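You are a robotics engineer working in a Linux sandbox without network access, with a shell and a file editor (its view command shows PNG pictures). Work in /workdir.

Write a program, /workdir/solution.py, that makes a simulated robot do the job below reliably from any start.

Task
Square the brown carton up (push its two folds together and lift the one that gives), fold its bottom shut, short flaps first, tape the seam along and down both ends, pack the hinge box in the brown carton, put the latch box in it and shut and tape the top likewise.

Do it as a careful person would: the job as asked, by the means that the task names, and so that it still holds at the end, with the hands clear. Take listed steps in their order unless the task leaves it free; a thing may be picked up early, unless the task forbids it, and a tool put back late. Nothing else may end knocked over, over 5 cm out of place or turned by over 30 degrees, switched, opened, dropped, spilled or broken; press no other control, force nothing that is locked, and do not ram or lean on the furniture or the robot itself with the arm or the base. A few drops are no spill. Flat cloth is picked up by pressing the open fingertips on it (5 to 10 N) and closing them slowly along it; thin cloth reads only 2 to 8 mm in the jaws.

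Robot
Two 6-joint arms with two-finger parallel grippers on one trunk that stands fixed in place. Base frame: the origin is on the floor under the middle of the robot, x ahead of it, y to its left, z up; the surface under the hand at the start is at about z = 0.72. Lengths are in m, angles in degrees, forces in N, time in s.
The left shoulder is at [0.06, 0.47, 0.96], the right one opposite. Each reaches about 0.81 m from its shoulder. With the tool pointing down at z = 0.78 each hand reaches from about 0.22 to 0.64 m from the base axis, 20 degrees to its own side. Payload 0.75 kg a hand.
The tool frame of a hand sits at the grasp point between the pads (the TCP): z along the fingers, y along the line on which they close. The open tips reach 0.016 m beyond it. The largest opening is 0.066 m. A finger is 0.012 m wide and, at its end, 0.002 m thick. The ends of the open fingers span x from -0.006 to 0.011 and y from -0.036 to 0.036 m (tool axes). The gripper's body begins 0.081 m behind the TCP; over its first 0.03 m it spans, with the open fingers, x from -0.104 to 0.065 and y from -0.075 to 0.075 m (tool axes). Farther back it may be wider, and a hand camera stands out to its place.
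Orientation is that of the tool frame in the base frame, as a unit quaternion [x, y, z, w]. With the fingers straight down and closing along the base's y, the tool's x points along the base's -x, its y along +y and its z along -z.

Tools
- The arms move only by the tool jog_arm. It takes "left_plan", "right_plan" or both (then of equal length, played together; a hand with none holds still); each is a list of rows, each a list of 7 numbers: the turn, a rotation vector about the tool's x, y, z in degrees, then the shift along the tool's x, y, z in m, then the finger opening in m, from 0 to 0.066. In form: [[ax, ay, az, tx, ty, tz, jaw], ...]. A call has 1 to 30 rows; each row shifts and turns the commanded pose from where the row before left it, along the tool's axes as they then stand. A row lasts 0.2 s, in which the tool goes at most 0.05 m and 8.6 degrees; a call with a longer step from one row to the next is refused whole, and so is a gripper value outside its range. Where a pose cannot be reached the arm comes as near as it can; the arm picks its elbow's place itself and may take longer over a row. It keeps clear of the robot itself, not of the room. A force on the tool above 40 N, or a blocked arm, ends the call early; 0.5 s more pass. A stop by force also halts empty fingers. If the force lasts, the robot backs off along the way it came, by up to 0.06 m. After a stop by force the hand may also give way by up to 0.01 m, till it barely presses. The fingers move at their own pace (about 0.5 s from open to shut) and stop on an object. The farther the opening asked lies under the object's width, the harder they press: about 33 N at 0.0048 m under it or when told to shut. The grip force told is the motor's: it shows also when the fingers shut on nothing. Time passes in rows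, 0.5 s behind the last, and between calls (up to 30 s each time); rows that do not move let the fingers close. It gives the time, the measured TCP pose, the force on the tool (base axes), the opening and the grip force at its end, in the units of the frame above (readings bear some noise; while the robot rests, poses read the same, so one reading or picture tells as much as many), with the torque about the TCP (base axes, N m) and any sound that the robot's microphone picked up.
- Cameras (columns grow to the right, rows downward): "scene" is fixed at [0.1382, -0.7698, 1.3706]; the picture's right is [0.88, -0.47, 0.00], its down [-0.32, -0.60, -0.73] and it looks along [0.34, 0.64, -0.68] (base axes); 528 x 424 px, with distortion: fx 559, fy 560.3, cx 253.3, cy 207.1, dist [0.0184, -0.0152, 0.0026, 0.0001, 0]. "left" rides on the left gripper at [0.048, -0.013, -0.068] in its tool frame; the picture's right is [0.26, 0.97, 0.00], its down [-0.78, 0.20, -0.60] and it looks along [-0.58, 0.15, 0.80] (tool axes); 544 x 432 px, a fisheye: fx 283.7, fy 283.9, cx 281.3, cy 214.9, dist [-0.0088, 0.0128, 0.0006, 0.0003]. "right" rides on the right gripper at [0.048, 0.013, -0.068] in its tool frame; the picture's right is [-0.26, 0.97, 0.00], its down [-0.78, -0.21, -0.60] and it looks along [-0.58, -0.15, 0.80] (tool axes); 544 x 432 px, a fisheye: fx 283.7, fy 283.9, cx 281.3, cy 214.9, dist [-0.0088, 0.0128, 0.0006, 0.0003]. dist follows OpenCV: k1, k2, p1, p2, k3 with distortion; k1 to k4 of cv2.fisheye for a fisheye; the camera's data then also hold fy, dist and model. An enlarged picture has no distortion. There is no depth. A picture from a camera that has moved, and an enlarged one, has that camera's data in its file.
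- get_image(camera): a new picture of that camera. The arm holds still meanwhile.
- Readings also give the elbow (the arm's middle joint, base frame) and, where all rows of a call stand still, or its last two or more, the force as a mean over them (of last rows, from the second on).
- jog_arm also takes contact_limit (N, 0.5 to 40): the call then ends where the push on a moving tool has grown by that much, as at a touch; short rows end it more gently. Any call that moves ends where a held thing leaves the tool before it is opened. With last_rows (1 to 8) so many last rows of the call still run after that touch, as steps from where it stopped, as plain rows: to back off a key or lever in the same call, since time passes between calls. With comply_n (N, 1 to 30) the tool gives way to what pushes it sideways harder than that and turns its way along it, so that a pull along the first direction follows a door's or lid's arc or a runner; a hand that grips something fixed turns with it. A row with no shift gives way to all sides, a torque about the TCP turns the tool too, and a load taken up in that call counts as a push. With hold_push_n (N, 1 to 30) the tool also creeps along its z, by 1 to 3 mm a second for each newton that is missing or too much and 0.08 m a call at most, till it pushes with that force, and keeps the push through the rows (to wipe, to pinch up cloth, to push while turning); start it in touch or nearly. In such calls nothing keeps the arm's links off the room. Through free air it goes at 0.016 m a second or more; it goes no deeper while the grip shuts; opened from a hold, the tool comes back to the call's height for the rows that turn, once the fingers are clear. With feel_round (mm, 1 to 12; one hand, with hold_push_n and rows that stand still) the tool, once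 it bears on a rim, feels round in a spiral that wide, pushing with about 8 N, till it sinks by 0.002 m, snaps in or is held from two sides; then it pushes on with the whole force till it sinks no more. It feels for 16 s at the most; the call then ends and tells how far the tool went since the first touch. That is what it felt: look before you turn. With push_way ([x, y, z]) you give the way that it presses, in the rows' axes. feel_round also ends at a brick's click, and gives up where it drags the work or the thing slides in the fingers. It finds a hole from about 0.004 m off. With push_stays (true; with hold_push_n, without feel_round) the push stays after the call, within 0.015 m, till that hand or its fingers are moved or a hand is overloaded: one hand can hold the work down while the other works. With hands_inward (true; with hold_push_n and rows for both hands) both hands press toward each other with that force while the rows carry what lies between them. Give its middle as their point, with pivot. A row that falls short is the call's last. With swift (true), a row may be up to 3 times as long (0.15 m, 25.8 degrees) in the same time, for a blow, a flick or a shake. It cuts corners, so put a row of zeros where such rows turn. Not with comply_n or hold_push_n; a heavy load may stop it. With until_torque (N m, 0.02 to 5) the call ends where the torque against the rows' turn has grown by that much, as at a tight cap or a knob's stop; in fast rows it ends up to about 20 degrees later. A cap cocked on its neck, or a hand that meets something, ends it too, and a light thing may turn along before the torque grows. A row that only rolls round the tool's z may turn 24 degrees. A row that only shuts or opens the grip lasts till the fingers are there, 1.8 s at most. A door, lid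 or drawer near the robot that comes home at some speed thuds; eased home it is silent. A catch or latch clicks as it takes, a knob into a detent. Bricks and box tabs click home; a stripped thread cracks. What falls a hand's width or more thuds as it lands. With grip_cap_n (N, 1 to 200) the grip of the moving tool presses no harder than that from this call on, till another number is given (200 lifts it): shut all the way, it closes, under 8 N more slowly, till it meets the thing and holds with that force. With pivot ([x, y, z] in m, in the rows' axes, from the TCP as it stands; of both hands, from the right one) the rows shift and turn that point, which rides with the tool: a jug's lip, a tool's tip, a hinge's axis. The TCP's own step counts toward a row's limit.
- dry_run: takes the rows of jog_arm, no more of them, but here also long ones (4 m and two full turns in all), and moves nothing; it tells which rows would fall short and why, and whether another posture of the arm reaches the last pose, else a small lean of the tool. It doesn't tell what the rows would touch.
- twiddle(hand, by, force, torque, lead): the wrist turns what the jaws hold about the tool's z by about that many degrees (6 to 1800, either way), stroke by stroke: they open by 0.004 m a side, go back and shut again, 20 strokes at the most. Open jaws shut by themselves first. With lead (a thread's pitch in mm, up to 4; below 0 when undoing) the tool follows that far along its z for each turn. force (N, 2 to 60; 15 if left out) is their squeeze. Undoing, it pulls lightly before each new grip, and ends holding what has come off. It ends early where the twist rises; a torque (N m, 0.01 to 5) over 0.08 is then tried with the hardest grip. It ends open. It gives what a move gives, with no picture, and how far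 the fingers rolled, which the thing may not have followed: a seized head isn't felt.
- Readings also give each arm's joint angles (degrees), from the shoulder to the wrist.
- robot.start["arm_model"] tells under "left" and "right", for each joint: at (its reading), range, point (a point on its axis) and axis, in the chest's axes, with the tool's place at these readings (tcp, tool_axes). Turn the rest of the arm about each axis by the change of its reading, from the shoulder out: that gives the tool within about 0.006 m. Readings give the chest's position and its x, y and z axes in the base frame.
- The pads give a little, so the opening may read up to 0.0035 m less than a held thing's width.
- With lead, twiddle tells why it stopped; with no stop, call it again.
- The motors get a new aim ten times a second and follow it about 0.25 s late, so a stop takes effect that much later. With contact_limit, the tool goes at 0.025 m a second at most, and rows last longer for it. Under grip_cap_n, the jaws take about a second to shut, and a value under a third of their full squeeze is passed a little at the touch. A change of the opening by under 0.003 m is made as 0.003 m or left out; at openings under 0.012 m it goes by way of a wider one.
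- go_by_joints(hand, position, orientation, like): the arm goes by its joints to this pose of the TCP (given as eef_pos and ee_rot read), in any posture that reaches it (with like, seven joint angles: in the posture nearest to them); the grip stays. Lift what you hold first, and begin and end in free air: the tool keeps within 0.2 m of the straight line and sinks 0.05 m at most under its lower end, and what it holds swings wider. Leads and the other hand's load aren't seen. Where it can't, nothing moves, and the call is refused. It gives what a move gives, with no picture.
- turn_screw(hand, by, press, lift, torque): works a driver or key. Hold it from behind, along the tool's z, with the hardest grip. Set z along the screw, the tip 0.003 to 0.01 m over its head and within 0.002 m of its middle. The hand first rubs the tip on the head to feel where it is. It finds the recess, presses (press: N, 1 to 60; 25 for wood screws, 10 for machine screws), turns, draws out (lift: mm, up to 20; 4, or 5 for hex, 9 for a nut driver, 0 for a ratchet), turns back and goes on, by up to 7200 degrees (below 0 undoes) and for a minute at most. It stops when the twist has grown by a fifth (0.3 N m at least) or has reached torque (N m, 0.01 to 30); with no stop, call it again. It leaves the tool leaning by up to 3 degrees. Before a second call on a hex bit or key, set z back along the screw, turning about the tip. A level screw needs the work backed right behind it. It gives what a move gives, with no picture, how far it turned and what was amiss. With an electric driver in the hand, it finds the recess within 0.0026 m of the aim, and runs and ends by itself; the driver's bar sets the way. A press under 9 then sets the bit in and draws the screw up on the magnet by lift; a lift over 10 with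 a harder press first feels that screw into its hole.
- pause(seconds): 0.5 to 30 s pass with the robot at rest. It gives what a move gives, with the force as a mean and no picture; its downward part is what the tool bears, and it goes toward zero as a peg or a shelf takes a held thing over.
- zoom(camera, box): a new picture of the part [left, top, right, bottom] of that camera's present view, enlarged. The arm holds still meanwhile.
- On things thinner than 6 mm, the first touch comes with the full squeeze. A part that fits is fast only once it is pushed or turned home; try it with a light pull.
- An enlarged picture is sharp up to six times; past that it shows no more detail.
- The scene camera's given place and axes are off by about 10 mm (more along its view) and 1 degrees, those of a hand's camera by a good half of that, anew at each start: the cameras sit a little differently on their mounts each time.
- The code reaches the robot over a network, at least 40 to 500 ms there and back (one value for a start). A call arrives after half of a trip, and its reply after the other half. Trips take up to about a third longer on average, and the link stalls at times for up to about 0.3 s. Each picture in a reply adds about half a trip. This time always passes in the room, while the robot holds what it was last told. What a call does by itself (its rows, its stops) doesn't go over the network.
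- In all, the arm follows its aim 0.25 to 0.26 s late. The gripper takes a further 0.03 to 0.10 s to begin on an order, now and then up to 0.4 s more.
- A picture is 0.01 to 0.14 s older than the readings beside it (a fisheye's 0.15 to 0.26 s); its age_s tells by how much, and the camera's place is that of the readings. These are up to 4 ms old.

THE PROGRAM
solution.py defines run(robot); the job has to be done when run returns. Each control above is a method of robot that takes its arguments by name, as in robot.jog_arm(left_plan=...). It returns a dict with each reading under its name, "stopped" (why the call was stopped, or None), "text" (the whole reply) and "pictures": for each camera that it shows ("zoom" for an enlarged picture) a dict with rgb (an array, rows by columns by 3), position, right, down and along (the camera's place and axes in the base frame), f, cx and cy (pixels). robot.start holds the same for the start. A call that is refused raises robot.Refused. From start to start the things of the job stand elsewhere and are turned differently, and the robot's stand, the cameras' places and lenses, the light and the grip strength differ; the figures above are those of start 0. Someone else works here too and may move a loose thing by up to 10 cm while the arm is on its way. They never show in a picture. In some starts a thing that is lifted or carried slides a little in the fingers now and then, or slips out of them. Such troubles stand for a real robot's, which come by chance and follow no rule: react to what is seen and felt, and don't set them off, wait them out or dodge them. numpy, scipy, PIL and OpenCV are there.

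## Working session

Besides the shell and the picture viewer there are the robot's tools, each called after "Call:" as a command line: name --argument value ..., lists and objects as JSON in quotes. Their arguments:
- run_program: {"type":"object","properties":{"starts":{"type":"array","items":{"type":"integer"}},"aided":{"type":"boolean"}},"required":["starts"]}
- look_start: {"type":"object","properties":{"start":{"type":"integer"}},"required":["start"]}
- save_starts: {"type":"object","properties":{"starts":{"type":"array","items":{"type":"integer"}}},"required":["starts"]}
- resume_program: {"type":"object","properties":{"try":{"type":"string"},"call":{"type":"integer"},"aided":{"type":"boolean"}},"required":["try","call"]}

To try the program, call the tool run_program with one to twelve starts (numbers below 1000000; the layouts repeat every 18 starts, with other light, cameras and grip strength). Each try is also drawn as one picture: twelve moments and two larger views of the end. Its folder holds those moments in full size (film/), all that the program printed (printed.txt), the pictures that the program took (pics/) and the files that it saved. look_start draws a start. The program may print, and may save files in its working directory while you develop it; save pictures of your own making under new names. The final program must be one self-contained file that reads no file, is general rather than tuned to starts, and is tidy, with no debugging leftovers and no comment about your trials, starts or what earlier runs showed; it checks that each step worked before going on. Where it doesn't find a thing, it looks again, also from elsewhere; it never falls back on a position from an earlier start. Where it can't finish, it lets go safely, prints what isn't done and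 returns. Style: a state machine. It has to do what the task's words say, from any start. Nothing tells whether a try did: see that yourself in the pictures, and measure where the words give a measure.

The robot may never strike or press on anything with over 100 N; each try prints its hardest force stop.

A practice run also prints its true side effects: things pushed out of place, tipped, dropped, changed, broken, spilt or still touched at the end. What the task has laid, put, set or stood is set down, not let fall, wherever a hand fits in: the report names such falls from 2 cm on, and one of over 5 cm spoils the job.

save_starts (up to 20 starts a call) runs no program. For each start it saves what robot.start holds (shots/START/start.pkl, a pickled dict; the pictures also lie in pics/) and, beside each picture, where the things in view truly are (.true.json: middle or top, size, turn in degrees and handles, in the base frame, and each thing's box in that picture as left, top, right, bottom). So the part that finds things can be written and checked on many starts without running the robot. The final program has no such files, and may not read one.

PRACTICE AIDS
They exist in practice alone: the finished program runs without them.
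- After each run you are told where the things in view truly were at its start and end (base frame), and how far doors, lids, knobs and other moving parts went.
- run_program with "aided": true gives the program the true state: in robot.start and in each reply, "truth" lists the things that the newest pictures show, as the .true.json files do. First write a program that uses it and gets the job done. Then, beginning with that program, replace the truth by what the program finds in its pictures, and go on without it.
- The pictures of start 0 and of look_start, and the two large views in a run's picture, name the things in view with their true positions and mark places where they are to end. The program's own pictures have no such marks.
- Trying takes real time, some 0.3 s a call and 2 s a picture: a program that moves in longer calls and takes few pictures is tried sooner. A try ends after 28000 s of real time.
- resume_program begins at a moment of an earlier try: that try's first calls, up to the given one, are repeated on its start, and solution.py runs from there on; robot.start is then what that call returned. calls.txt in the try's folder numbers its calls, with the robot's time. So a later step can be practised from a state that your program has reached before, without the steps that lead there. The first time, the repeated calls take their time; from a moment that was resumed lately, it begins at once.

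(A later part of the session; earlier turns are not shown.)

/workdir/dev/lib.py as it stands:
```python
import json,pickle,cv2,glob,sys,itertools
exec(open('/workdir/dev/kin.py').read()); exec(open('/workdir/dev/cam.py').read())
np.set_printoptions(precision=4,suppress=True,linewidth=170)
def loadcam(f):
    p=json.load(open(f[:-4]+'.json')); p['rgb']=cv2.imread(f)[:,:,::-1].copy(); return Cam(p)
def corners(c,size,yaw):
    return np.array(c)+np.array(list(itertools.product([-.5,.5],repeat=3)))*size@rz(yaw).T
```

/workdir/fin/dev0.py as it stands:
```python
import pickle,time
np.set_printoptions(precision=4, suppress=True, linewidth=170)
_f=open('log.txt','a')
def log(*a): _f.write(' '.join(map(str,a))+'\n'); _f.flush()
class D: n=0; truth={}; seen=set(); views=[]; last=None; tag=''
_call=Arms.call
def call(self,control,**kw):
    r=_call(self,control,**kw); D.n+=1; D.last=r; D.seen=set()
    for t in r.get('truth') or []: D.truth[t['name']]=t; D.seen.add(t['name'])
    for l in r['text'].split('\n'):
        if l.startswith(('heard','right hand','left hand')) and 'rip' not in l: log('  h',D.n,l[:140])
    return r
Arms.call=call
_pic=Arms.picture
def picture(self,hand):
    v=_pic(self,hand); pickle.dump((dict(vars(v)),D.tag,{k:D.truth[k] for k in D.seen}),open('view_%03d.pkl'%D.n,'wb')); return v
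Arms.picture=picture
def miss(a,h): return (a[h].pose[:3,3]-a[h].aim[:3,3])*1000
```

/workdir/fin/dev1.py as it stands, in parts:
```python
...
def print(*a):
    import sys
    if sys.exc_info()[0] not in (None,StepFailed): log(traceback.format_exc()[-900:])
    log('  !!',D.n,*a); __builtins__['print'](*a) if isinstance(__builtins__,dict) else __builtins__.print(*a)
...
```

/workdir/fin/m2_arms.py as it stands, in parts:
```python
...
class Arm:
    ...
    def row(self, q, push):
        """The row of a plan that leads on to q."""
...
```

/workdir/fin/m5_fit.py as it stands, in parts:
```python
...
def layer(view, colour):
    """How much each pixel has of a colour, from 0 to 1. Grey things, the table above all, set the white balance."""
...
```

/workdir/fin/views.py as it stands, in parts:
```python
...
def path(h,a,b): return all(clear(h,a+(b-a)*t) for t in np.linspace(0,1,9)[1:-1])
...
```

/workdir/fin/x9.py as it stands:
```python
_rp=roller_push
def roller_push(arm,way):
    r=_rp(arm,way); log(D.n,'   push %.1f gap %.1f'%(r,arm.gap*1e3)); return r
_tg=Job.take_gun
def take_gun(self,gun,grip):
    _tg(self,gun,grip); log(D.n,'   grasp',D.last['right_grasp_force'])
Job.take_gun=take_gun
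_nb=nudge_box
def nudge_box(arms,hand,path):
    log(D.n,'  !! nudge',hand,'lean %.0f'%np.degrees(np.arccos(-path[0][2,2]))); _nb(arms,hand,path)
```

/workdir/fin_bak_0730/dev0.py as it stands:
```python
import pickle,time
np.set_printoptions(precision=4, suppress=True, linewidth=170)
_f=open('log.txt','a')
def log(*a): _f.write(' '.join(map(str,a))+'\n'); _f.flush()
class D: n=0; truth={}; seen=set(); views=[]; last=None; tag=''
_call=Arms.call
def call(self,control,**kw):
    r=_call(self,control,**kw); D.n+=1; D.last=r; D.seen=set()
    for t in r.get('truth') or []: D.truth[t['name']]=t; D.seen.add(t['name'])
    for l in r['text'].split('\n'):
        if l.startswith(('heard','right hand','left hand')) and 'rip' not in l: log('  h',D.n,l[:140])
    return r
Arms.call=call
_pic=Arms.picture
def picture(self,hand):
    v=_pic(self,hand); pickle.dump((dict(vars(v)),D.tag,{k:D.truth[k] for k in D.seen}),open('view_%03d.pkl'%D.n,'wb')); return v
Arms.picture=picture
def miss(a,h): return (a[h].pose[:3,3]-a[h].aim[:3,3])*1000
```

```bash
cd /workdir/runs/098_start129; export OMP_NUM_THREADS=1; python3 - <<'E'
import cv2,glob,os,numpy as np
fs=sorted(glob.glob('pics/*.png'))
n=[int(os.path.basename(f)[:3]) for f in fs]
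k=[i for i in range(len(fs)-1) if n[i+1]==n[i]+1 and 'left' in fs[i] and n[i]>60]
print([n[i] for i in k])
t=[]
for i in k[:6]:
  for f in fs[i:i+2]:
    im=cv2.resize(cv2.imread(f),(380,302)); cv2.putText(im,os.path.basename(f)[:-4],(5,20),0,0.7,(0,255,255),2); t.append(im)
cv2.imwrite('/tmp/c5.png',np.vstack([np.hstack(t[i:i+4]) for i in range(0,len(t),4)]))
E
```

```text
[197, 210, 213, 217, 220, 229, 232, 235, 239, 247, 250, 254, 257, 265, 269, 272, 275, 284, 287, 290, 294, 302, 305, 309, 312, 320, 327, 330, 338, 342, 345, 348, 356, 360, 363, 366, 374, 377, 381, 384, 392, 395, 398, 402]
```

View /tmp/c5.png

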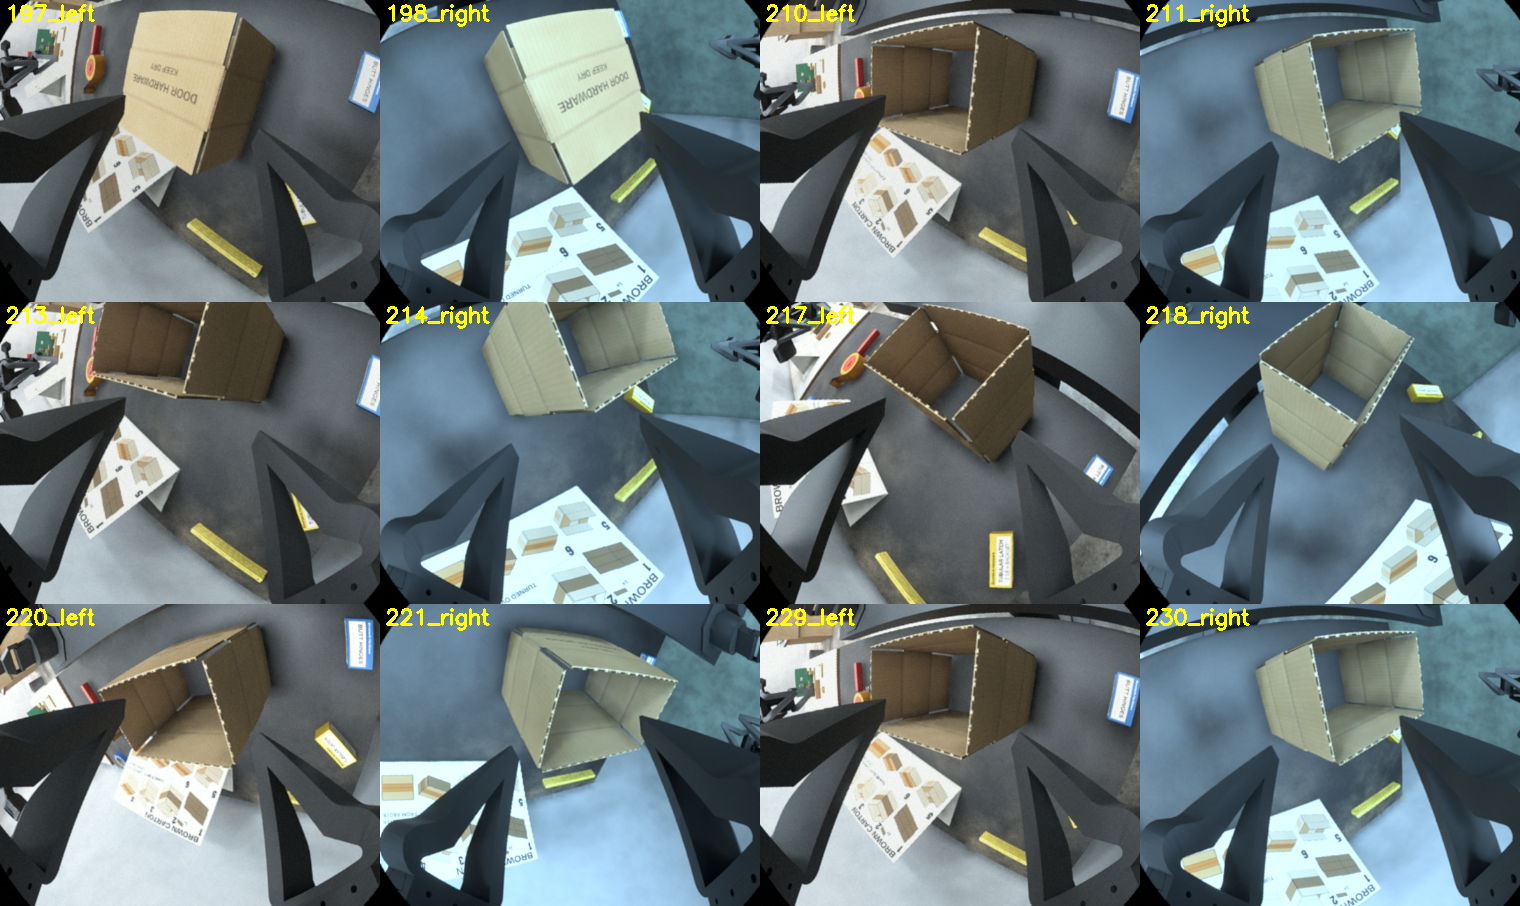

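```bash
cd /workdir/fin; export OMP_NUM_THREADS=1; cat > t24.py <<'E'
from lib import *
class V: pass
def mkv(f):
    v=V(); v.rgb=cv2.imread(f)[:,:,::-1].copy(); v.layers={}; return v
rows=[]
for f in ['198_right','211_right','214_right','210_left']:
    v=mkv(f'/workdir/runs/098_start129/pics/{f}.png')
    rgb = cv2.GaussianBlur(v.rgb.astype(np.float32), (0, 0), 0.7)
    m=(rgb.min(2) > 35) & (rgb.max(2) < 220) & (rgb.min(2) > 0.72 * rgb.max(2)); grey=rgb[m]
    print(f,m.mean().round(2),np.median(grey[:,1:2]/grey,0))
    g=lambda a: np.dstack([(a*255).astype('u1')]*3)
    rows.append(np.hstack([cv2.resize(x,(340,270)) for x in (v.rgb[:,:,::-1],g(m),g(layer(v,'card')),g(layer(v,'lit card')))]))
cv2.imwrite('/tmp/a.png',np.vstack(rows))
E
python3 t24.py
```

```text
198_right 0.18 [1.1649 1.     0.9877]
211_right 0.22 [1.089 1.    1.116]
214_right 0.27 [1.0875 1.     1.1098]
210_left 0.65 [1.0643 1.     0.9699]
```

View /tmp/a.png

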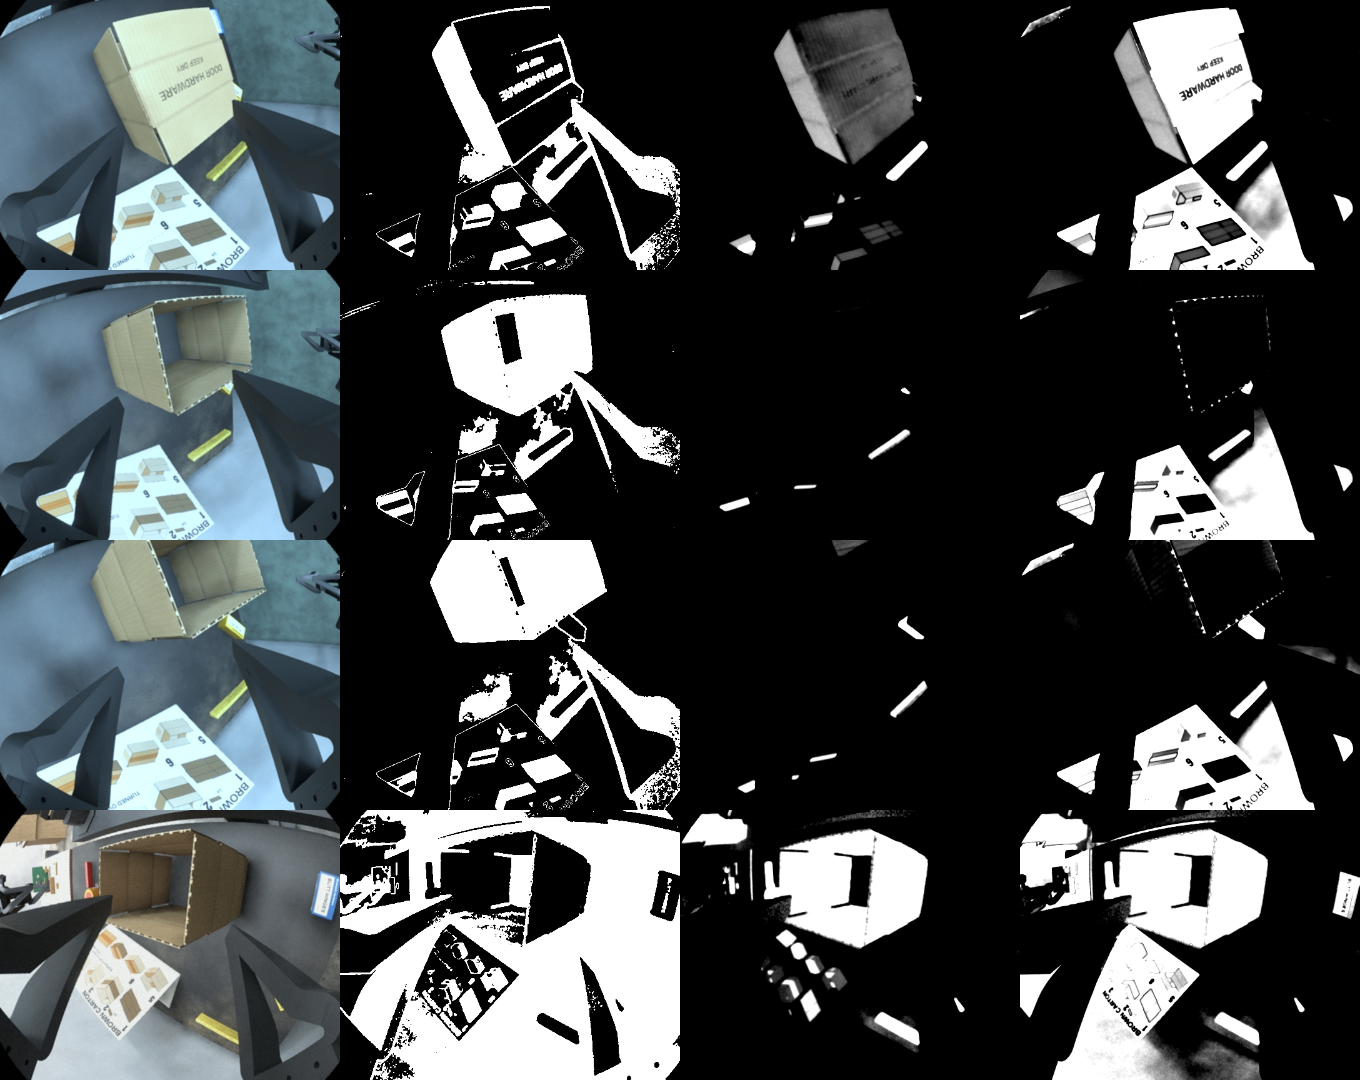

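```bash
cd /workdir/fin; export OMP_NUM_THREADS=1; ls /workdir/shots | tr '\n' ' '; grep -n "View(\|pictures\|mount" m2_arms.py dev0.py dev1.py; sed -n 1,45p m2_arms.py; cat > t25.py <<'E'
import cv2,glob,numpy as np,os
np.set_printoptions(precision=2,suppress=True,linewidth=170)
def gains(px): return np.median(px[:,1:2]/px,0)
def est(f):
    rgb=cv2.GaussianBlur(cv2.imread(f)[:,:,::-1].astype('f4'),(0,0),0.7)[::3,::3]
    mid=rgb[(rgb.min(2)>35)&(rgb.max(2)<220)]
    return gains(mid[mid.min(1)>0.72*mid.max(1)])[::2],gains(mid)[::2]
for run in sorted(glob.glob('/workdir/runs/09[178]_*')):
    s=run[-3:]
    for h in ('left','right'):
        E=np.array([est(f) for f in sorted(glob.glob(f'{run}/pics/*_{h}.png'))])
        s+=f' | {h[0]} first {E[0,1]} old med {np.median(E[:,0],0)} ptp {np.ptp(E[:,0],axis=0)} all ptp {np.ptp(E[:,1],axis=0)}'
    print(s)
E
python3 t25.py
```

```text
0 1 10 11 12 13 14 15 16 17 2 3 4 5 6 7 8 9 m2_arms.py:18:        self.mount = inverse(self.pose) @ told_pose(reply['pictures'][hand])
m2_arms.py:35:    def set_errors(self, offset, stand, mount):
m2_arms.py:37:        self.offset, self.stand, self.mount = offset, stand, mount
m2_arms.py:92:    """Moves the two arms along paths, and takes pictures with their cameras."""
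m2_arms.py:179:        picture = self.call('get_image', camera=hand)['pictures'][hand]
m2_arms.py:181:        return View(hand, picture, arm.reading, arm.pose, arm.mount, arm.gap)
# ---------------------------------------------------------------- the arms

FRICTION = np.array([0.155, 0.45, 0.29, 0.125, 0.25, 0.19])  # degrees by which each joint trails its command
FRICTION_UNDER_LOAD = np.array([0, 0.075, 0.027, 0.125, 0, 0])  # more of that for each N m of weight
SAG = np.array([0, 0.08, -0.03, 0.2, 0.16, 0])  # degrees for each N m of the arm's own weight
SOFTNESS = np.array([0.23, 0.42, 0.18, 0.7, 0.3, 3.0])  # degrees for each N m from outside
NO_FORCE = np.zeros(3)
ROWS = 30  # the most that one call takes


class Arm:
    """What is known of one arm. Its joint angles and poses are true ones: readings with the known errors undone."""

    def __init__(self, hand, reply):
        self.hand = hand
        self.offset, self.stand = np.zeros(6), pose()
        self.update(reply)
        self.mount = inverse(self.pose) @ told_pose(reply['pictures'][hand])
        self.jaw = min(self.gap, OPEN)
        self.contact = TIP
        self.load = None
        self.take_stock()

    def update(self, reply):
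        read = pose(reply[f'{self.hand}_eef_pos'], Rotation.from_quat(reply[f'{self.hand}_ee_rot']).as_matrix())
        self.reading = joints(self.hand, read, np.delete(reply[f'{self.hand}_joint angles'], 2))
        self.gap = max(float(reply[f'{self.hand}_finger_gap']), 0.0)
        self.torque = np.array(reply[f'{self.hand}_ft_torque'])

    def take_stock(self):
        """Starts afresh from where the arm stands, as the robot does after a stop."""
        self.goal, self.command = self.q, forward(self.hand, self.reading)
        self.drag, self.push = np.zeros(6), NO_FORCE

    def set_errors(self, offset, stand, mount):
        self.goal = self.goal + offset - self.offset
        self.offset, self.stand, self.mount = offset, stand, mount

    @property
    def q(self):
        return self.reading + self.offset

    @property
    def pose(self):
        return self.stand @ forward(self.hand, self.q)
100 | l first [1.06 0.98] old med [1.07 0.97] ptp [0.02 0.02] all ptp [0.02 0.02] | r first [1.06 0.99] old med [1.08 0.97] ptp [0.01 0.02] all ptp [0.02 0.02]
101 | l first [0.93 1.06] old med [0.94 1.05] ptp [0.04 0.05] all ptp [0.04 0.06] | r first [0.92 1.1 ] old med [0.94 1.09] ptp [0.04 0.05] all ptp [0.06 0.09]
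102 | l first [0.95 1.06] old med [0.96 1.04] ptp [0.04 0.06] all ptp [0.06 0.05] | r first [0.99 1.02] old med [1.01 1.01] ptp [0.03 0.06] all ptp [0.05 0.08]
103 | l first [1.   1.02] old med [1.   1.01] ptp [0.03 0.03] all ptp [0.06 0.07] | r first [1.03 1.03] old med [1.05 1.01] ptp [0.03 0.04] all ptp [0.05 0.08]
104 | l first [1.   1.08] old med [1.01 1.06] ptp [0.04 0.04] all ptp [0.04 0.04] | r first [0.99 1.04] old med [1.01 1.03] ptp [0.04 0.04] all ptp [0.04 0.06]
105 | l first [0.99 0.99] old med [0.99 0.99] ptp [0.03 0.02] all ptp [0.03 0.02] | r first [1.   0.99] old med [1.   0.98] ptp [0.03 0.03] all ptp [0.05 0.05]
106 | l first [1.02 1.05] old med [1.02 1.05] ptp [0.02 0.04] all ptp [0.02 0.04] | r first [1.   1.04] old med [1.   1.03] ptp [0.03 0.04] all ptp [0.04 0.07]
107 | l first [1.01 1.03] old med [1.01 1.02] ptp [0.03 0.02] all ptp [0.03 0.02] | r first [1.09 1.  ] old med [1.11 0.98] ptp [0.03 0.03] all ptp [0.06 0.07]
108 | l first [0.98 1.05] old med [0.98 1.04] ptp [0.03 0.04] all ptp [0.04 0.04] | r first [1.   1.03] old med [1.03 1.  ] ptp [0.04 0.05] all ptp [0.04 0.07]
109 | l first [1.03 1.01] old med [1.03 1.01] ptp [0.03 0.02] all ptp [0.03 0.03] | r first [0.96 1.1 ] old med [1.01 1.03] ptp [0.03 0.04] all ptp [0.07 0.1 ]
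110 | l first [0.96 1.09] old med [0.96 1.08] ptp [0.03 0.03] all ptp [0.03 0.03] | r first [0.98 1.19] old med [0.99 1.18] ptp [0.04 0.06] all ptp [0.13 0.29]
111 | l first [0.97 1.04] old med [0.98 1.03] ptp [0.05 0.03] all ptp [0.06 0.05] | r first [1.05 1.03] old med [1.07 1.01] ptp [0.04 0.06] all ptp [0.07 0.11]
112 | l first [1.   1.05] old med [1.02 1.03] ptp [0.03 0.06] all ptp [0.05 0.07] | r first [1.01 1.04] old med [1.03 1.03] ptp [0.02 0.04] all ptp [0.08 0.12]
113 | l first [1.2  0.94] old med [1.2  0.93] ptp [0.04 0.03] all ptp [0.04 0.03] | r first [1.02 1.04] old med [1.04 1.02] ptp [0.02 0.03] all ptp [0.06 0.06]
114 | l first [0.92 1.1 ] old med [0.93 1.09] ptp [0.04 0.04] all ptp [0.05 0.04] | r first [0.93 1.11] old med [0.96 1.08] ptp [0.05 0.06] all ptp [0.06 0.08]
115 | l first [1.04 1.01] old med [1.05 1.  ] ptp [0.04 0.05] all ptp [0.05 0.05] | r first [0.99 1.04] old med [1.02 1.01] ptp [0.03 0.05] all ptp [0.06 0.08]
116 | l first [1.03 1.02] old med [1.03 1.01] ptp [0.03 0.04] all ptp [0.03 0.04] | r first [1.01 1.04] old med [1.02 1.03] ptp [0.03 0.04] all ptp [0.07 0.11]
117 | l first [1.04 1.01] old med [1.05 1.  ] ptp [0.04 0.04] all ptp [0.04 0.05] | r first [0.98 1.07] old med [1.   1.04] ptp [0.03 0.04] all ptp [0.04 0.07]
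118 | l first [1.04 0.94] old med [1.04 0.94] ptp [0.04 0.04] all ptp [0.06 0.05] | r first [1.03 0.99] old med [1.03 0.98] ptp [0.03 0.04] all ptp [0.07 0.07]
119 | l first [1.04 1.01] old med [1.04 1.  ] ptp [0.03 0.05] all ptp [0.03 0.05] | r first [1.   1.03] old med [1.03 1.  ] ptp [0.03 0.04] all ptp [0.08 0.12]
120 | l first [0.91 1.12] old med [0.92 1.11] ptp [0.06 0.07] all ptp [0.06 0.06] | r first [1.03 1.04] old med [1.06 1.01] ptp [0.06 0.06] all ptp [0.09 0.13]
121 | l first [0.98 1.  ] old med [0.99 0.99] ptp [0.03 0.03] all ptp [0.04 0.03] | r first [1.   1.02] old med [1.01 1.01] ptp [0.03 0.05] all ptp [0.04 0.06]
122 | l first [0.98 1.01] old med [0.99 0.99] ptp [0.03 0.03] all ptp [0.04 0.04] | r first [1.03 0.99] old med [1.05 0.97] ptp [0.03 0.03] all ptp [0.04 0.05]
123 | l first [0.98 1.02] old med [0.98 1.01] ptp [0.03 0.03] all ptp [0.03 0.03] | r first [1.   1.03] old med [1.02 1.02] ptp [0.02 0.04] all ptp [0.03 0.07]
124 | l first [1.09 1.  ] old med [1.09 0.99] ptp [0.03 0.02] all ptp [0.04 0.04] | r first [1.   1.02] old med [1.   1.02] ptp [0.02 0.03] all ptp [0.05 0.04]
125 | l first [0.99 0.99] old med [0.98 0.99] ptp [0.03 0.03] all ptp [0.03 0.03] | r first [1.01 0.98] old med [1.03 0.96] ptp [0.03 0.04] all ptp [0.09 0.07]
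126 | l first [1.01 1.05] old med [1.02 1.04] ptp [0.03 0.03] all ptp [0.04 0.04] | r first [0.97 1.06] old med [0.99 1.04] ptp [0.04 0.04] all ptp [0.06 0.08]
127 | l first [1.04 1.03] old med [1.04 1.02] ptp [0.03 0.03] all ptp [0.05 0.05] | r first [1.   1.07] old med [1.04 1.03] ptp [0.02 0.05] all ptp [0.05 0.08]
128 | l first [0.98 1.01] old med [0.98 1.  ] ptp [0.03 0.03] all ptp [0.03 0.03] | r first [1.04 0.98] old med [1.05 0.98] ptp [0.03 0.04] all ptp [0.09 0.12]
129 | l first [1.06 0.98] old med [1.06 0.97] ptp [0.03 0.02] all ptp [0.04 0.04] | r first [1.17 0.97] old med [1.09 1.11] ptp [0.16 0.25] all ptp [0.12 0.12]
```

Call:
save_starts --starts '[129,1000,1001,1002,1003,1004,1005,1006,1007,1008,1009,1010,1011,1012,1013,1014,1015,1016,1017,1018]'

```text
shots/129: start.pkl, pics/000_scene.true.json, pics/000_right.true.json, pics/000_left.true.json
shots/1000: start.pkl, pics/000_scene.true.json, pics/000_right.true.json, pics/000_left.true.json
shots/1001: start.pkl, pics/000_scene.true.json, pics/000_right.true.json, pics/000_left.true.json
shots/1002: start.pkl, pics/000_scene.true.json, pics/000_right.true.json, pics/000_left.true.json
shots/1003: start.pkl, pics/000_scene.true.json, pics/000_right.true.json, pics/000_left.true.json
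shots/1004: start.pkl, pics/000_scene.true.json, pics/000_right.true.json, pics/000_left.true.json
shots/1005: start.pkl, pics/000_scene.true.json, pics/000_right.true.json, pics/000_left.true.json
shots/1006: start.pkl, pics/000_scene.true.json, pics/000_right.true.json, pics/000_left.true.json
shots/1007: start.pkl, pics/000_scene.true.json, pics/000_right.true.json, pics/000_left.true.json
shots/1008: start.pkl, pics/000_scene.true.json, pics/000_right.true.json, pics/000_left.true.json
shots/1009: start.pkl, pics/000_scene.true.json, pics/000_right.true.json, pics/000_left.true.json
shots/1010: start.pkl, pics/000_scene.true.json, pics/000_right.true.json, pics/000_left.true.json
shots/1011: start.pkl, pics/000_scene.true.json, pics/000_right.true.json, pics/000_left.true.json
shots/1012: start.pkl, pics/000_scene.true.json, pics/000_right.true.json, pics/000_left.true.json
shots/1013: start.pkl, pics/000_scene.true.json, pics/000_right.true.json, pics/000_left.true.json
shots/1014: start.pkl, pics/000_scene.true.json, pics/000_right.true.json, pics/000_left.true.json
shots/1015: start.pkl, pics/000_scene.true.json, pics/000_right.true.json, pics/000_left.true.json
shots/1016: start.pkl, pics/000_scene.true.json, pics/000_right.true.json, pics/000_left.true.json
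shots/1017: start.pkl, pics/000_scene.true.json, pics/000_right.true.json, pics/000_left.true.json
shots/1018: start.pkl, pics/000_scene.true.json, pics/000_right.true.json, pics/000_left.true.json
```

Call:
save_starts --starts '[1019,1020,1021,1022,1023,1024,1025,1026,1027,1028,1029,1030,1031,1032,1033,1034,1035,1036,1037,1038]'

```text
shots/1019: start.pkl, pics/000_scene.true.json, pics/000_right.true.json, pics/000_left.true.json
shots/1020: start.pkl, pics/000_scene.true.json, pics/000_right.true.json, pics/000_left.true.json
shots/1021: start.pkl, pics/000_scene.true.json, pics/000_right.true.json, pics/000_left.true.json
shots/1022: start.pkl, pics/000_scene.true.json, pics/000_right.true.json, pics/000_left.true.json
shots/1023: start.pkl, pics/000_scene.true.json, pics/000_right.true.json, pics/000_left.true.json
shots/1024: start.pkl, pics/000_scene.true.json, pics/000_right.true.json, pics/000_left.true.json
shots/1025: start.pkl, pics/000_scene.true.json, pics/000_right.true.json, pics/000_left.true.json
shots/1026: start.pkl, pics/000_scene.true.json, pics/000_right.true.json, pics/000_left.true.json
shots/1027: start.pkl, pics/000_scene.true.json, pics/000_right.true.json, pics/000_left.true.json
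shots/1028: start.pkl, pics/000_scene.true.json, pics/000_right.true.json, pics/000_left.true.json
shots/1029: start.pkl, pics/000_scene.true.json, pics/000_right.true.json, pics/000_left.true.json
shots/1030: start.pkl, pics/000_scene.true.json, pics/000_right.true.json, pics/000_left.true.json
shots/1031: start.pkl, pics/000_scene.true.json, pics/000_right.true.json, pics/000_left.true.json
shots/1032: start.pkl, pics/000_scene.true.json, pics/000_right.true.json, pics/000_left.true.json
shots/1033: start.pkl, pics/000_scene.true.json, pics/000_right.true.json, pics/000_left.true.json
shots/1034: start.pkl, pics/000_scene.true.json, pics/000_right.true.json, pics/000_left.true.json
shots/1035: start.pkl, pics/000_scene.true.json, pics/000_right.true.json, pics/000_left.true.json
shots/1036: start.pkl, pics/000_scene.true.json, pics/000_right.true.json, pics/000_left.true.json
shots/1037: start.pkl, pics/000_scene.true.json, pics/000_right.true.json, pics/000_left.true.json
shots/1038: start.pkl, pics/000_scene.true.json, pics/000_right.true.json, pics/000_left.true.json
```

Call:
save_starts --starts '[1039,1040,1041,1042,1043,1044,1045,1046,1047,1048,1049,1050,1051,1052,1053,1054,1055,1056,1057,1058]'

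```text
shots/1039: start.pkl, pics/000_scene.true.json, pics/000_right.true.json, pics/000_left.true.json
shots/1040: start.pkl, pics/000_scene.true.json, pics/000_right.true.json, pics/000_left.true.json
shots/1041: start.pkl, pics/000_scene.true.json, pics/000_right.true.json, pics/000_left.true.json
shots/1042: start.pkl, pics/000_scene.true.json, pics/000_right.true.json, pics/000_left.true.json
shots/1043: start.pkl, pics/000_scene.true.json, pics/000_right.true.json, pics/000_left.true.json
shots/1044: start.pkl, pics/000_scene.true.json, pics/000_right.true.json, pics/000_left.true.json
shots/1045: start.pkl, pics/000_scene.true.json, pics/000_right.true.json, pics/000_left.true.json
shots/1046: start.pkl, pics/000_scene.true.json, pics/000_right.true.json, pics/000_left.true.json
shots/1047: start.pkl, pics/000_scene.true.json, pics/000_right.true.json, pics/000_left.true.json
shots/1048: start.pkl, pics/000_scene.true.json, pics/000_right.true.json, pics/000_left.true.json
shots/1049: start.pkl, pics/000_scene.true.json, pics/000_right.true.json, pics/000_left.true.json
shots/1050: start.pkl, pics/000_scene.true.json, pics/000_right.true.json, pics/000_left.true.json
shots/1051: start.pkl, pics/000_scene.true.json, pics/000_right.true.json, pics/000_left.true.json
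shots/1052: start.pkl, pics/000_scene.true.json, pics/000_right.true.json, pics/000_left.true.json
shots/1053: start.pkl, pics/000_scene.true.json, pics/000_right.true.json, pics/000_left.true.json
shots/1054: start.pkl, pics/000_scene.true.json, pics/000_right.true.json, pics/000_left.true.json
shots/1055: start.pkl, pics/000_scene.true.json, pics/000_right.true.json, pics/000_left.true.json
shots/1056: start.pkl, pics/000_scene.true.json, pics/000_right.true.json, pics/000_left.true.json
shots/1057: start.pkl, pics/000_scene.true.json, pics/000_right.true.json, pics/000_left.true.json
shots/1058: start.pkl, pics/000_scene.true.json, pics/000_right.true.json, pics/000_left.true.json
```

```bash
cd /workdir/fin; export OMP_NUM_THREADS=1; cat > t26.py <<'E'
import cv2,glob,numpy as np,os
np.set_printoptions(precision=2,suppress=True,linewidth=170)
def gains(px): return np.median(px[:,1:2]/px,0)
L=[]
for f in sorted(glob.glob('/workdir/shots/*/pics/000_left.png')+glob.glob('/workdir/shots/*/pics/000_right.png')):
    im=cv2.imread(f); rgb=cv2.GaussianBlur(im[:,:,::-1].astype('f4'),(0,0),0.7)[::3,::3]
    mid=rgb[(rgb.min(2)>35)&(rgb.max(2)<220)]
    L.append((f.split('/')[3]+f[-9:-4].replace('_','')[0],gains(mid)[::2],np.median(rgb.mean(2)),(rgb.max(2)>250).mean(),cv2.Laplacian(cv2.GaussianBlur(im[...,1].astype('f4'),(0,0),1),cv2.CV_32F).std(),np.median(np.abs(im[...,1]-cv2.GaussianBlur(im[...,1].astype('f4'),(0,0),1.5))),im))
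G=np.array([l[1] for l in L]); print(len(L)); print('gains pct',np.percentile(G,[0,2,10,50,90,98,100],axis=0).T)
for k,n in ((2,'bright'),(3,'clipped'),(4,'sharp'),(5,'grain')): print(n,np.percentile([l[k] for l in L],[0,2,10,50,90,98,100]))
keys=[lambda l:l[1][0]/l[1][1],lambda l:l[1][0]*l[1][1],lambda l:l[2],lambda l:l[5]]
rows=[]
for k in keys:
    S=sorted(L,key=k); row=[]
    for l in S[:3]+S[-3:]:
        t=cv2.resize(l[6],(260,206)); cv2.putText(t,f'{l[0]} {l[1]}',(3,200),0,0.5,(0,255,255),1); row.append(t)
    rows.append(np.hstack(row))
cv2.imwrite('/tmp/a.png',np.vstack(rows))
E
python3 t26.py
```

```text
156
gains pct [[0.85 0.9  0.95 1.   1.05 1.08 1.17]
 [0.89 0.94 0.97 1.02 1.08 1.11 1.15]]
bright [ 58.04  71.26  79.88  96.97 114.43 128.81 142.15]
clipped [0.   0.   0.   0.05 0.14 0.2  0.27]
sharp [2.7  3.43 3.98 5.23 6.6  7.   7.34]
grain [0.64 0.7  0.77 1.1  1.65 1.85 2.06]
```

View /tmp/a.png

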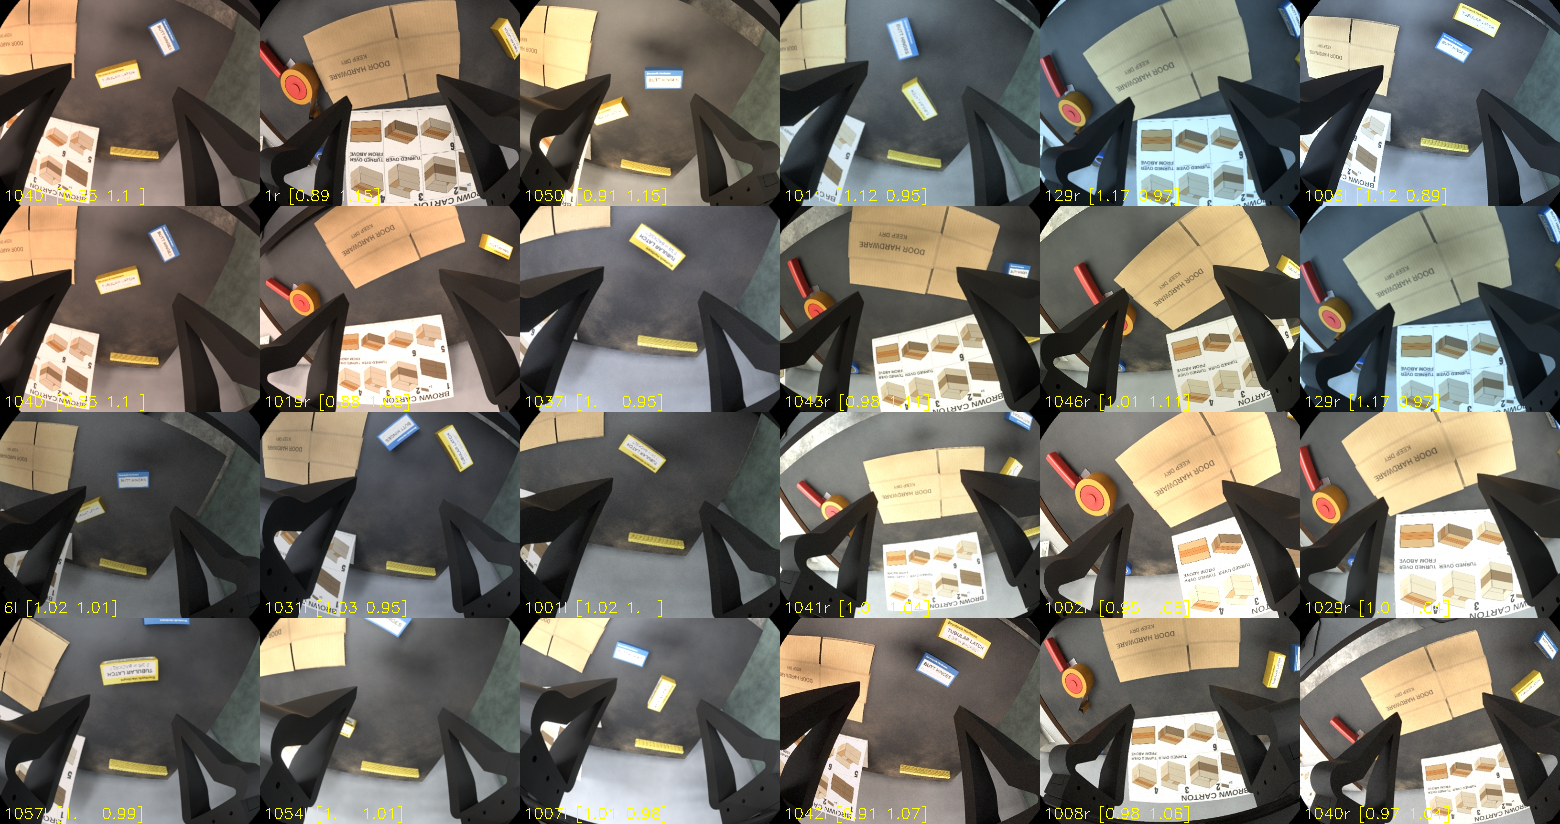

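```bash
cd /workdir/fin; cat reg_carton.py reg_again.py; cat dev0.py dev1.py x9.py | head -150; for r in /workdir/runs/0[789]*; do n=$(ls $r/view_*.pkl 2>/dev/null | wc -l); [ $n -gt 80 ] && echo -n "$(basename $r):$n "; done
```

```text
from lib import *
import os
for run in sys.argv[1:]:
    for n,views,e,t in looks(run):
        if t is None: continue
        g=replace(e,shut=t.shut,height=t.height) if (t.shut!=e.shut or t.height!=e.height) else e
        o=[]
        for col in ('card','lit card'):
            q,c=fit_carton(views,g,col,0.03,10); d=c.values-t.values; d[3]=abs(c.shear-90)-abs(t.shear-90)
            if c.shut or c.height==ON_SIDE: d[4:]=0
            o+=[q,np.abs(d[:2]).max()*1e3,abs(d[2]),abs(d[3]),np.abs(d[4:]).max()]
        print(run,n,int(t.shut),*['%.2f'%x for x in o],flush=True)
        for v in views: v.layers={}
from lib import *
import re,os
rng=np.random.default_rng(0); N={'hinge box':HINGE_BOX,'latch box':LATCH_BOX,'red tape gun':GUN}; worst=[]
for run in sys.argv[1:]:
    L=open(f'/workdir/runs/{run}/log.txt').read().split('\n'); vs={int(v.name):v for v in load(run)}; thing=None; k=0
    for l in L:
        m=re.match(r'(\d+)\s+locate (\w+ \w+) \[\s*([-\d.]+)\s+([-\d.]+)\s+([-\d.]+)',l)
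        if m: last=globals().setdefault('P',{}); last[m[2]]=tuple(map(float,m.groups()[2:])); k=0
        m=re.match(r'(\d+)\s+again',l)
        if m:
            v=vs[int(m[1])]; tip=apply(v.tool,TIP); n=min(P,key=lambda n:math.dist(P[n][:2],tip[:2])); th=replace(N.get(n,GUN),place=P[n],tipped=n=='tape gun' and v.truth['red tape gun']['tilt']>90)
            reach=0.02 if k==0 else 0.008; k+=1
            try:
                f=locate_again(th,v,reach); d=np.array(f.place)-th.place; q=settled(f,v,f.place,5)[1:]; worst.append((round(q[1],2),round(q[0],2),run,m[1],n,(d*[1e3,1e3,1]).round(1)))
                if abs(d[:2]).max()>0.005 or abs(d[2])>3: print('moved',*worst[-1])
            except StepFailed: print('FAILED',run,m[1],n,l[-60:])
            v.layers.clear()
print(len(worst)); [print(*w) for w in sorted(worst,key=lambda w:w[0])[:5]]
import pickle,time
np.set_printoptions(precision=4, suppress=True, linewidth=170)
_f=open('log.txt','a')
def log(*a): _f.write(' '.join(map(str,a))+'\n'); _f.flush()
class D: n=0; truth={}; seen=set(); views=[]; last=None; tag=''
_call=Arms.call
def call(self,control,**kw):
    r=_call(self,control,**kw); D.n+=1; D.last=r; D.seen=set()
    for t in r.get('truth') or []: D.truth[t['name']]=t; D.seen.add(t['name'])
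    for l in r['text'].split('\n'):
        if l.startswith(('heard','right hand','left hand')) and 'rip' not in l: log('  h',D.n,l[:140])
    return r
Arms.call=call
_pic=Arms.picture
def picture(self,hand):
    v=_pic(self,hand); pickle.dump((dict(vars(v)),D.tag,{k:D.truth[k] for k in D.seen}),open('view_%03d.pkl'%D.n,'wb')); return v
Arms.picture=picture
def miss(a,h): return (a[h].pose[:3,3]-a[h].aim[:3,3])*1000
# development wrapper: logging, resume, truth comparison
import os,traceback
CFG=dict(resume=None,override=False,stop=None)
exec(open('/workdir/fin/cfg.py').read())
ROWS=CFG.get('rows',30)
def true_carton(old):
    t=D.truth; P=[];Q=[]; A2,B2=LONG+CARD/2,SHORT+CARD/2
    def add(n,k,p):
        if n in D.fresh and k in t[n]: P.append(p); Q.append(t[n][k])
    add('brown carton','centre',[0,-B2,0])
    for w,p in (('left',[A2,0]),('right',[-A2,0]),('back',[0,B2]),('front',[0,-B2])):
        add('brown carton %s wall'%w,'centre',p+[0]); h=SHORT_HINGE if w in('left','right') else LONG_HINGE
        add('brown carton %s top flap'%w,'pivot',p+[h]); add('brown carton %s bottom flap'%w,'pivot',p+[-h])
    if len(P)<4: return None
    P=np.array(P,float);Q=apply(D.G,Q); R=Rotation.align_vectors(Q-Q.mean(0),P-P.mean(0))[0].as_matrix(); c=Q.mean(0)-R@P.mean(0)
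    flipx=R[:2,0]@[cos(old.place[2]),sin(old.place[2])]<0; x=-R[:,0] if flipx else R[:,0]; head=np.degrees(np.arctan2(x[1],x[0]))
    e='top' if R[2,2]>0 else 'bottom'; g=lambda w: t.get('brown carton %s %s flap'%(w,e),{}).get('now',np.nan)
    sh=(g('right'),g('left')) if flipx else (g('left'),g('right')); lo=(g('back'),g('front')) if np.cross(UP,x)@R[:,1]>0 else (g('front'),g('back'))
    hs=(ON_SIDE,) if abs(R[2,2])<0.5 else (ON_FLAPS,ON_BOTTOM); h=min(hs,key=lambda h:abs(c[2]-TABLE-h))
    D.R=R; D.c=c; D.ctilt=(round(c[2]-TABLE-h,4),R[2].round(2))
    return Carton((c[0],c[1],head),h,t['brown carton left wall']['now'],sh,lo,min(lo)>88)
def fmt(c): return 'x %.4f y %.4f h %.1f z %.3f sh %.1f S %.0f %.0f L %.0f %.0f'%(*c.place,c.height,c.shear,*c.shorts,*c.longs)
_lc=locate_carton; _fc=fit_carton
def fit_carton(*a):
    r=_fc(*a); D.q.append(round(r[0],2)); return r
def locate_carton(views,guesses):
    D.fresh=D.seen|D.before; expected=guesses[0]; tr=true_carton(expected) if D.truth else None; D.q=[]
    pickle.dump((vars(expected),tr and vars(tr)),open('look_%03d.pkl'%D.n,'wb'))
    if CFG['override'] and tr: log(D.n,'  true',fmt(tr),*D.ctilt); return tr
    c=_lc(views,guesses); o=''
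    if c and tr:
        d=c.values-tr.values; d[3]=abs(c.shear-90)-abs(tr.shear-90)
        if c.shut: d[4:]=0
        o='err %.1f %.1f h %.1f sh %.0f F %.0f %.0f %.0f %.0f'%(*d[:2]*1e3,*d[2:])
        if abs(d[:2]).max()>0.003 or abs(d[2])>2 or abs(d[3:]).max()>8 or c.height!=tr.height or c.shut!=tr.shut or abs(D.ctilt[0])>0.002: o+=' !! %s'%(D.ctilt,)
    log(D.n,'  carton',fmt(c) if c else '!! None '+(fmt(tr)+str(D.ctilt) if tr else ''),'q',*D.q,o); return c
_tt=tape_tints
def tape_tints(*a):
    r=_tt(*a); log('    tints',np.round(r,2)); return r
def print(*a):
    import sys
    if sys.exc_info()[0] not in (None,StepFailed): log(traceback.format_exc()[-900:])
    log('  !!',D.n,*a); __builtins__['print'](*a) if isinstance(__builtins__,dict) else __builtins__.print(*a)
_call3=Arms.call; D.pos={}; D.rel={}
def call3(self,control,**kw):
    r=_call3(self,control,**kw)
    for n in ('hinge box','latch box','red tape gun','brown carton'):
        if n in D.seen:
            t=D.truth[n]; c=np.array(t['centre']); h='right' if 'gun' in n else 'left'; a=self[h]
            rel=apply(inverse(a.pose)@D.G,c)
            if n!='brown carton' and a.jaw==0 and abs(a.gap-{'h':0.0475,'l':0.0445,'r':0.0235}[n[0]])<(0.006 if h=='right' else 0.0014) and np.linalg.norm(rel)<0.1:
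                o=D.rel.get(n)
                if o is None or D.n>o[1]+3 or np.abs(rel-o[0]).max()>0.004: log(D.n,'  held',n,(rel*1e3).round().astype(int),'tilt',t['tilt'],'gap %.4f'%a.gap); o=D.rel[n]=[rel,0]
                o[1]=D.n
            elif n!='brown carton' and n in D.pos and np.linalg.norm(c-D.pos[n])>0.008: log(D.n,'  now',n,D.pos[n],'->',c,'yaw',t['yaw'],'tilt',t['tilt'])
            D.pos[n]=c
    if CFG.get('trace') and D.tag.startswith(CFG['trace']) and control=='jog_arm':
        T=D.truth; c=T['brown carton']; log(D.n,'tr',c['centre'],c['yaw'],c['tilt'],'sh',T['brown carton left wall']['now'],*['%s %s F%s'%(h[0],(apply(self[h].pose,TIP)*1e3).round().astype(int),np.round(r[h+'_wrist_force']).astype(int)) for h in SIDE])
    return r
Arms.call=call3
_pic2=Arms.picture
def picture2(self,hand):
    D.before=D.lastpic; v=_pic2(self,hand); D.lastpic=set(D.seen); return v
Arms.picture=picture2; D.lastpic=set(); D.G=pose()
NAMES={'hinge box':'hinge box','latch box':'latch box','tape gun':'red tape gun'}
def true_place(name):
    t=D.truth[name]; T=D.G@on_table([*t['centre'][:2],t['yaw']]); return np.array([T[0,3],T[1,3],np.degrees(np.arctan2(T[1,0],T[0,0]))])
def errs(p,full=False):
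    n=NAMES[p.name]
    if n not in D.seen: return 'unseen'
    t=true_place(n); e=np.r_[(np.array(p.place)-t)[:2]*1e3,wrap(p.place[2]-t[2],360 if p==GUN else 180)]
    bad=abs(e[:2]).max()>5 or abs(e[2])>4 or D.truth[n]['tilt']>5
    return 'err %.1f %.1f %.1f'%tuple(e)+(' !! true %s z %.3f tilt %s tipped %s'%(t.round(3),D.truth[n]['centre'][2],D.truth[n]['tilt'],p.tipped) if bad else '')
def tru(thing):
    n=NAMES[thing.name]; return 'true %s z %.3f tilt %s'%(true_place(n).round(3),D.truth[n]['centre'][2],D.truth[n]['tilt']) if n in D.seen else 'unseen'
_loc=locate
def locate(thing,view):
    p=_loc(thing,view); log(D.n,'  locate',thing.name,*((np.round(p.place,3),errs(p)) if p else ('None',tru(thing)))); return p
_set=settled
def settled(*a):
    r=_set(*a); D.sq='%.2f %.2f'%r[1:]; return r
_la=locate_again
def locate_again(thing,view,reach):
    try: p=_la(thing,view,reach)
    except StepFailed: log(D.n,'   again FAILED',D.sq,np.round(thing.place,3),tru(thing)); raise
    log(D.n,'   again',D.sq,errs(p)); return p
_lh=locate_held
def locate_held(thing,view,grip):
    g=_lh(thing,view,grip); d=inverse(g)@grip; n=NAMES[thing.name]
    log(D.n,'   in hand: centre',(inverse(g)[:3,3]*1e3).round(1),'turn %.1f'%turn_of(d[:3,:3])[1],'true centre',(apply(inverse(view.tool)@D.G,np.array(D.truth[n]['centre']))*1e3).round(1) if n in D.seen else ''); return g
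_si=shows_inside
def shows_inside(view,mouth,box):
    P=apply(mouth,[(x,y,-0.02) for x in np.arange(-0.104,0.105,0.002) for y in np.arange(-0.07,0.071,0.002)]); P=P[view.shows(P)]
    log(D.n,'  inside',box.name,*['%s %.1f'%(c,lookup(layer(view,'pure '+c),view.pixels(P)).sum()*0.04) for c in ('blue','yellow')],'of %.0f'%(len(P)*0.04),*[(apply(inverse(mouth)@D.G,np.array(D.truth[b.name]['centre']))*1e3).round() for b in BOXES if b.name in D.seen])
    return _si(view,mouth,box)
_conf=check_flat
def check_flat(view,place):
    log(D.n,'  check flat',agreement(view,flat_faces(place),'card',9)); _conf(view,place)
def flat_true():
    c=D.truth['brown carton']; return np.r_[apply(pose(c['centre'],rz(c['yaw'])),[0.075,0,0])[:2],c['yaw']+180]
_tour=Job.tour
def tour(self,poses):
    _tour(self,poses); o=''
    if D.truth: D.G=on_table(self.carton.place)@inverse(on_table(flat_true())); o=((self.carton.place-flat_true())*[1e3,1e3,1]).round(1)
    log(D.n,'  flat',np.array(self.carton.place),o)
Job.tour=tour
_move=Arms.move
def move(self,paths=None,jaw=None,push=None,**kw):
    import inspect
    try: _move(self,paths,jaw,push,**kw)
    finally:
        fr=[f for f in inspect.stack(0)[1:5] if f.function not in ('swing','settle','move','sweep_flaps','roll','withdraw')][0]
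        hs=[h for h in SIDE if h in (paths or {}) or h in (jaw or {}) or h in (push or {})]
        _m.write('%d %s:%d '%(D.n,fr.function,fr.lineno)+' | '.join('%s tip %s miss %s F %s gap %.4f'%(h[0],apply(self[h].pose,TIP).round(4),((apply(self[h].pose,self[h].contact)-apply(self[h].aim,self[h].contact))*1e3).round(1),np.round(D.last.get(h+'_wrist_force',0)),self[h].gap) for h in hs)+'\n'); _m.flush()
Arms.move=move; _m=open('moves.txt','a')
_step=Job.step
def step(self):
    r=self.arms.robot; self.arms.robot=None; c=self.calibration; R=c.rounds
    if len(R)>1: c.rounds=[0,0]
    if not os.path.exists('state_%d.pkl'%D.n): pickle.dump((plain(self),D.G,D.truth),open('state_%d.pkl'%D.n,'wb'))
    self.arms.robot=r; c.rounds=R; D.tag=self.state.name+'/'+self.end
    log('[%d]'%D.n,D.tag,'t=%s'%(D.last or {}).get('clock',''))
    D.steps=getattr(D,'steps',0)+1
    if CFG['stop'] and D.tag.startswith(CFG['stop']) or D.steps>CFG.get('steps',999): self.state=State.FINISHED; return
    _step(self)
Job.step=step; D.states={}
def plain(o):
    if isinstance(o,State): return ('@',type(o).__name__,o.name)
    if type(o).__name__ in ('Job','Arms','Arm','Calibration','View','Match','Outline','Carton','Box','Gun','Load'):
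        return ('#',type(o).__name__,{k:plain(v) for k,v in vars(o).items() if k!='layers'})
    if isinstance(o,dict): return ('{',type(o).__name__,[(plain(k),plain(v)) for k,v in o.items()])
    if isinstance(o,(list,tuple)): return ('[',type(o).__name__,[plain(v) for v in o])
077_start3:120 077_start4:234 077_start6:115 086_start10:97 086_start11:102 086_start7:96 086_start8:132 086_start9:84 088_start12:127 088_start14:107 088_start15:98 088_start16:96 089_start18:108 089_start19:99 089_start20:96 089_start21:104 089_start22:96 089_start23:97 089_start24:141 089_start31:98 089_start35:110 089_start45:102 090_start19:205 090_start24:199 092_start100:99 092_start102:101 092_start104:99 092_start108:94 
```

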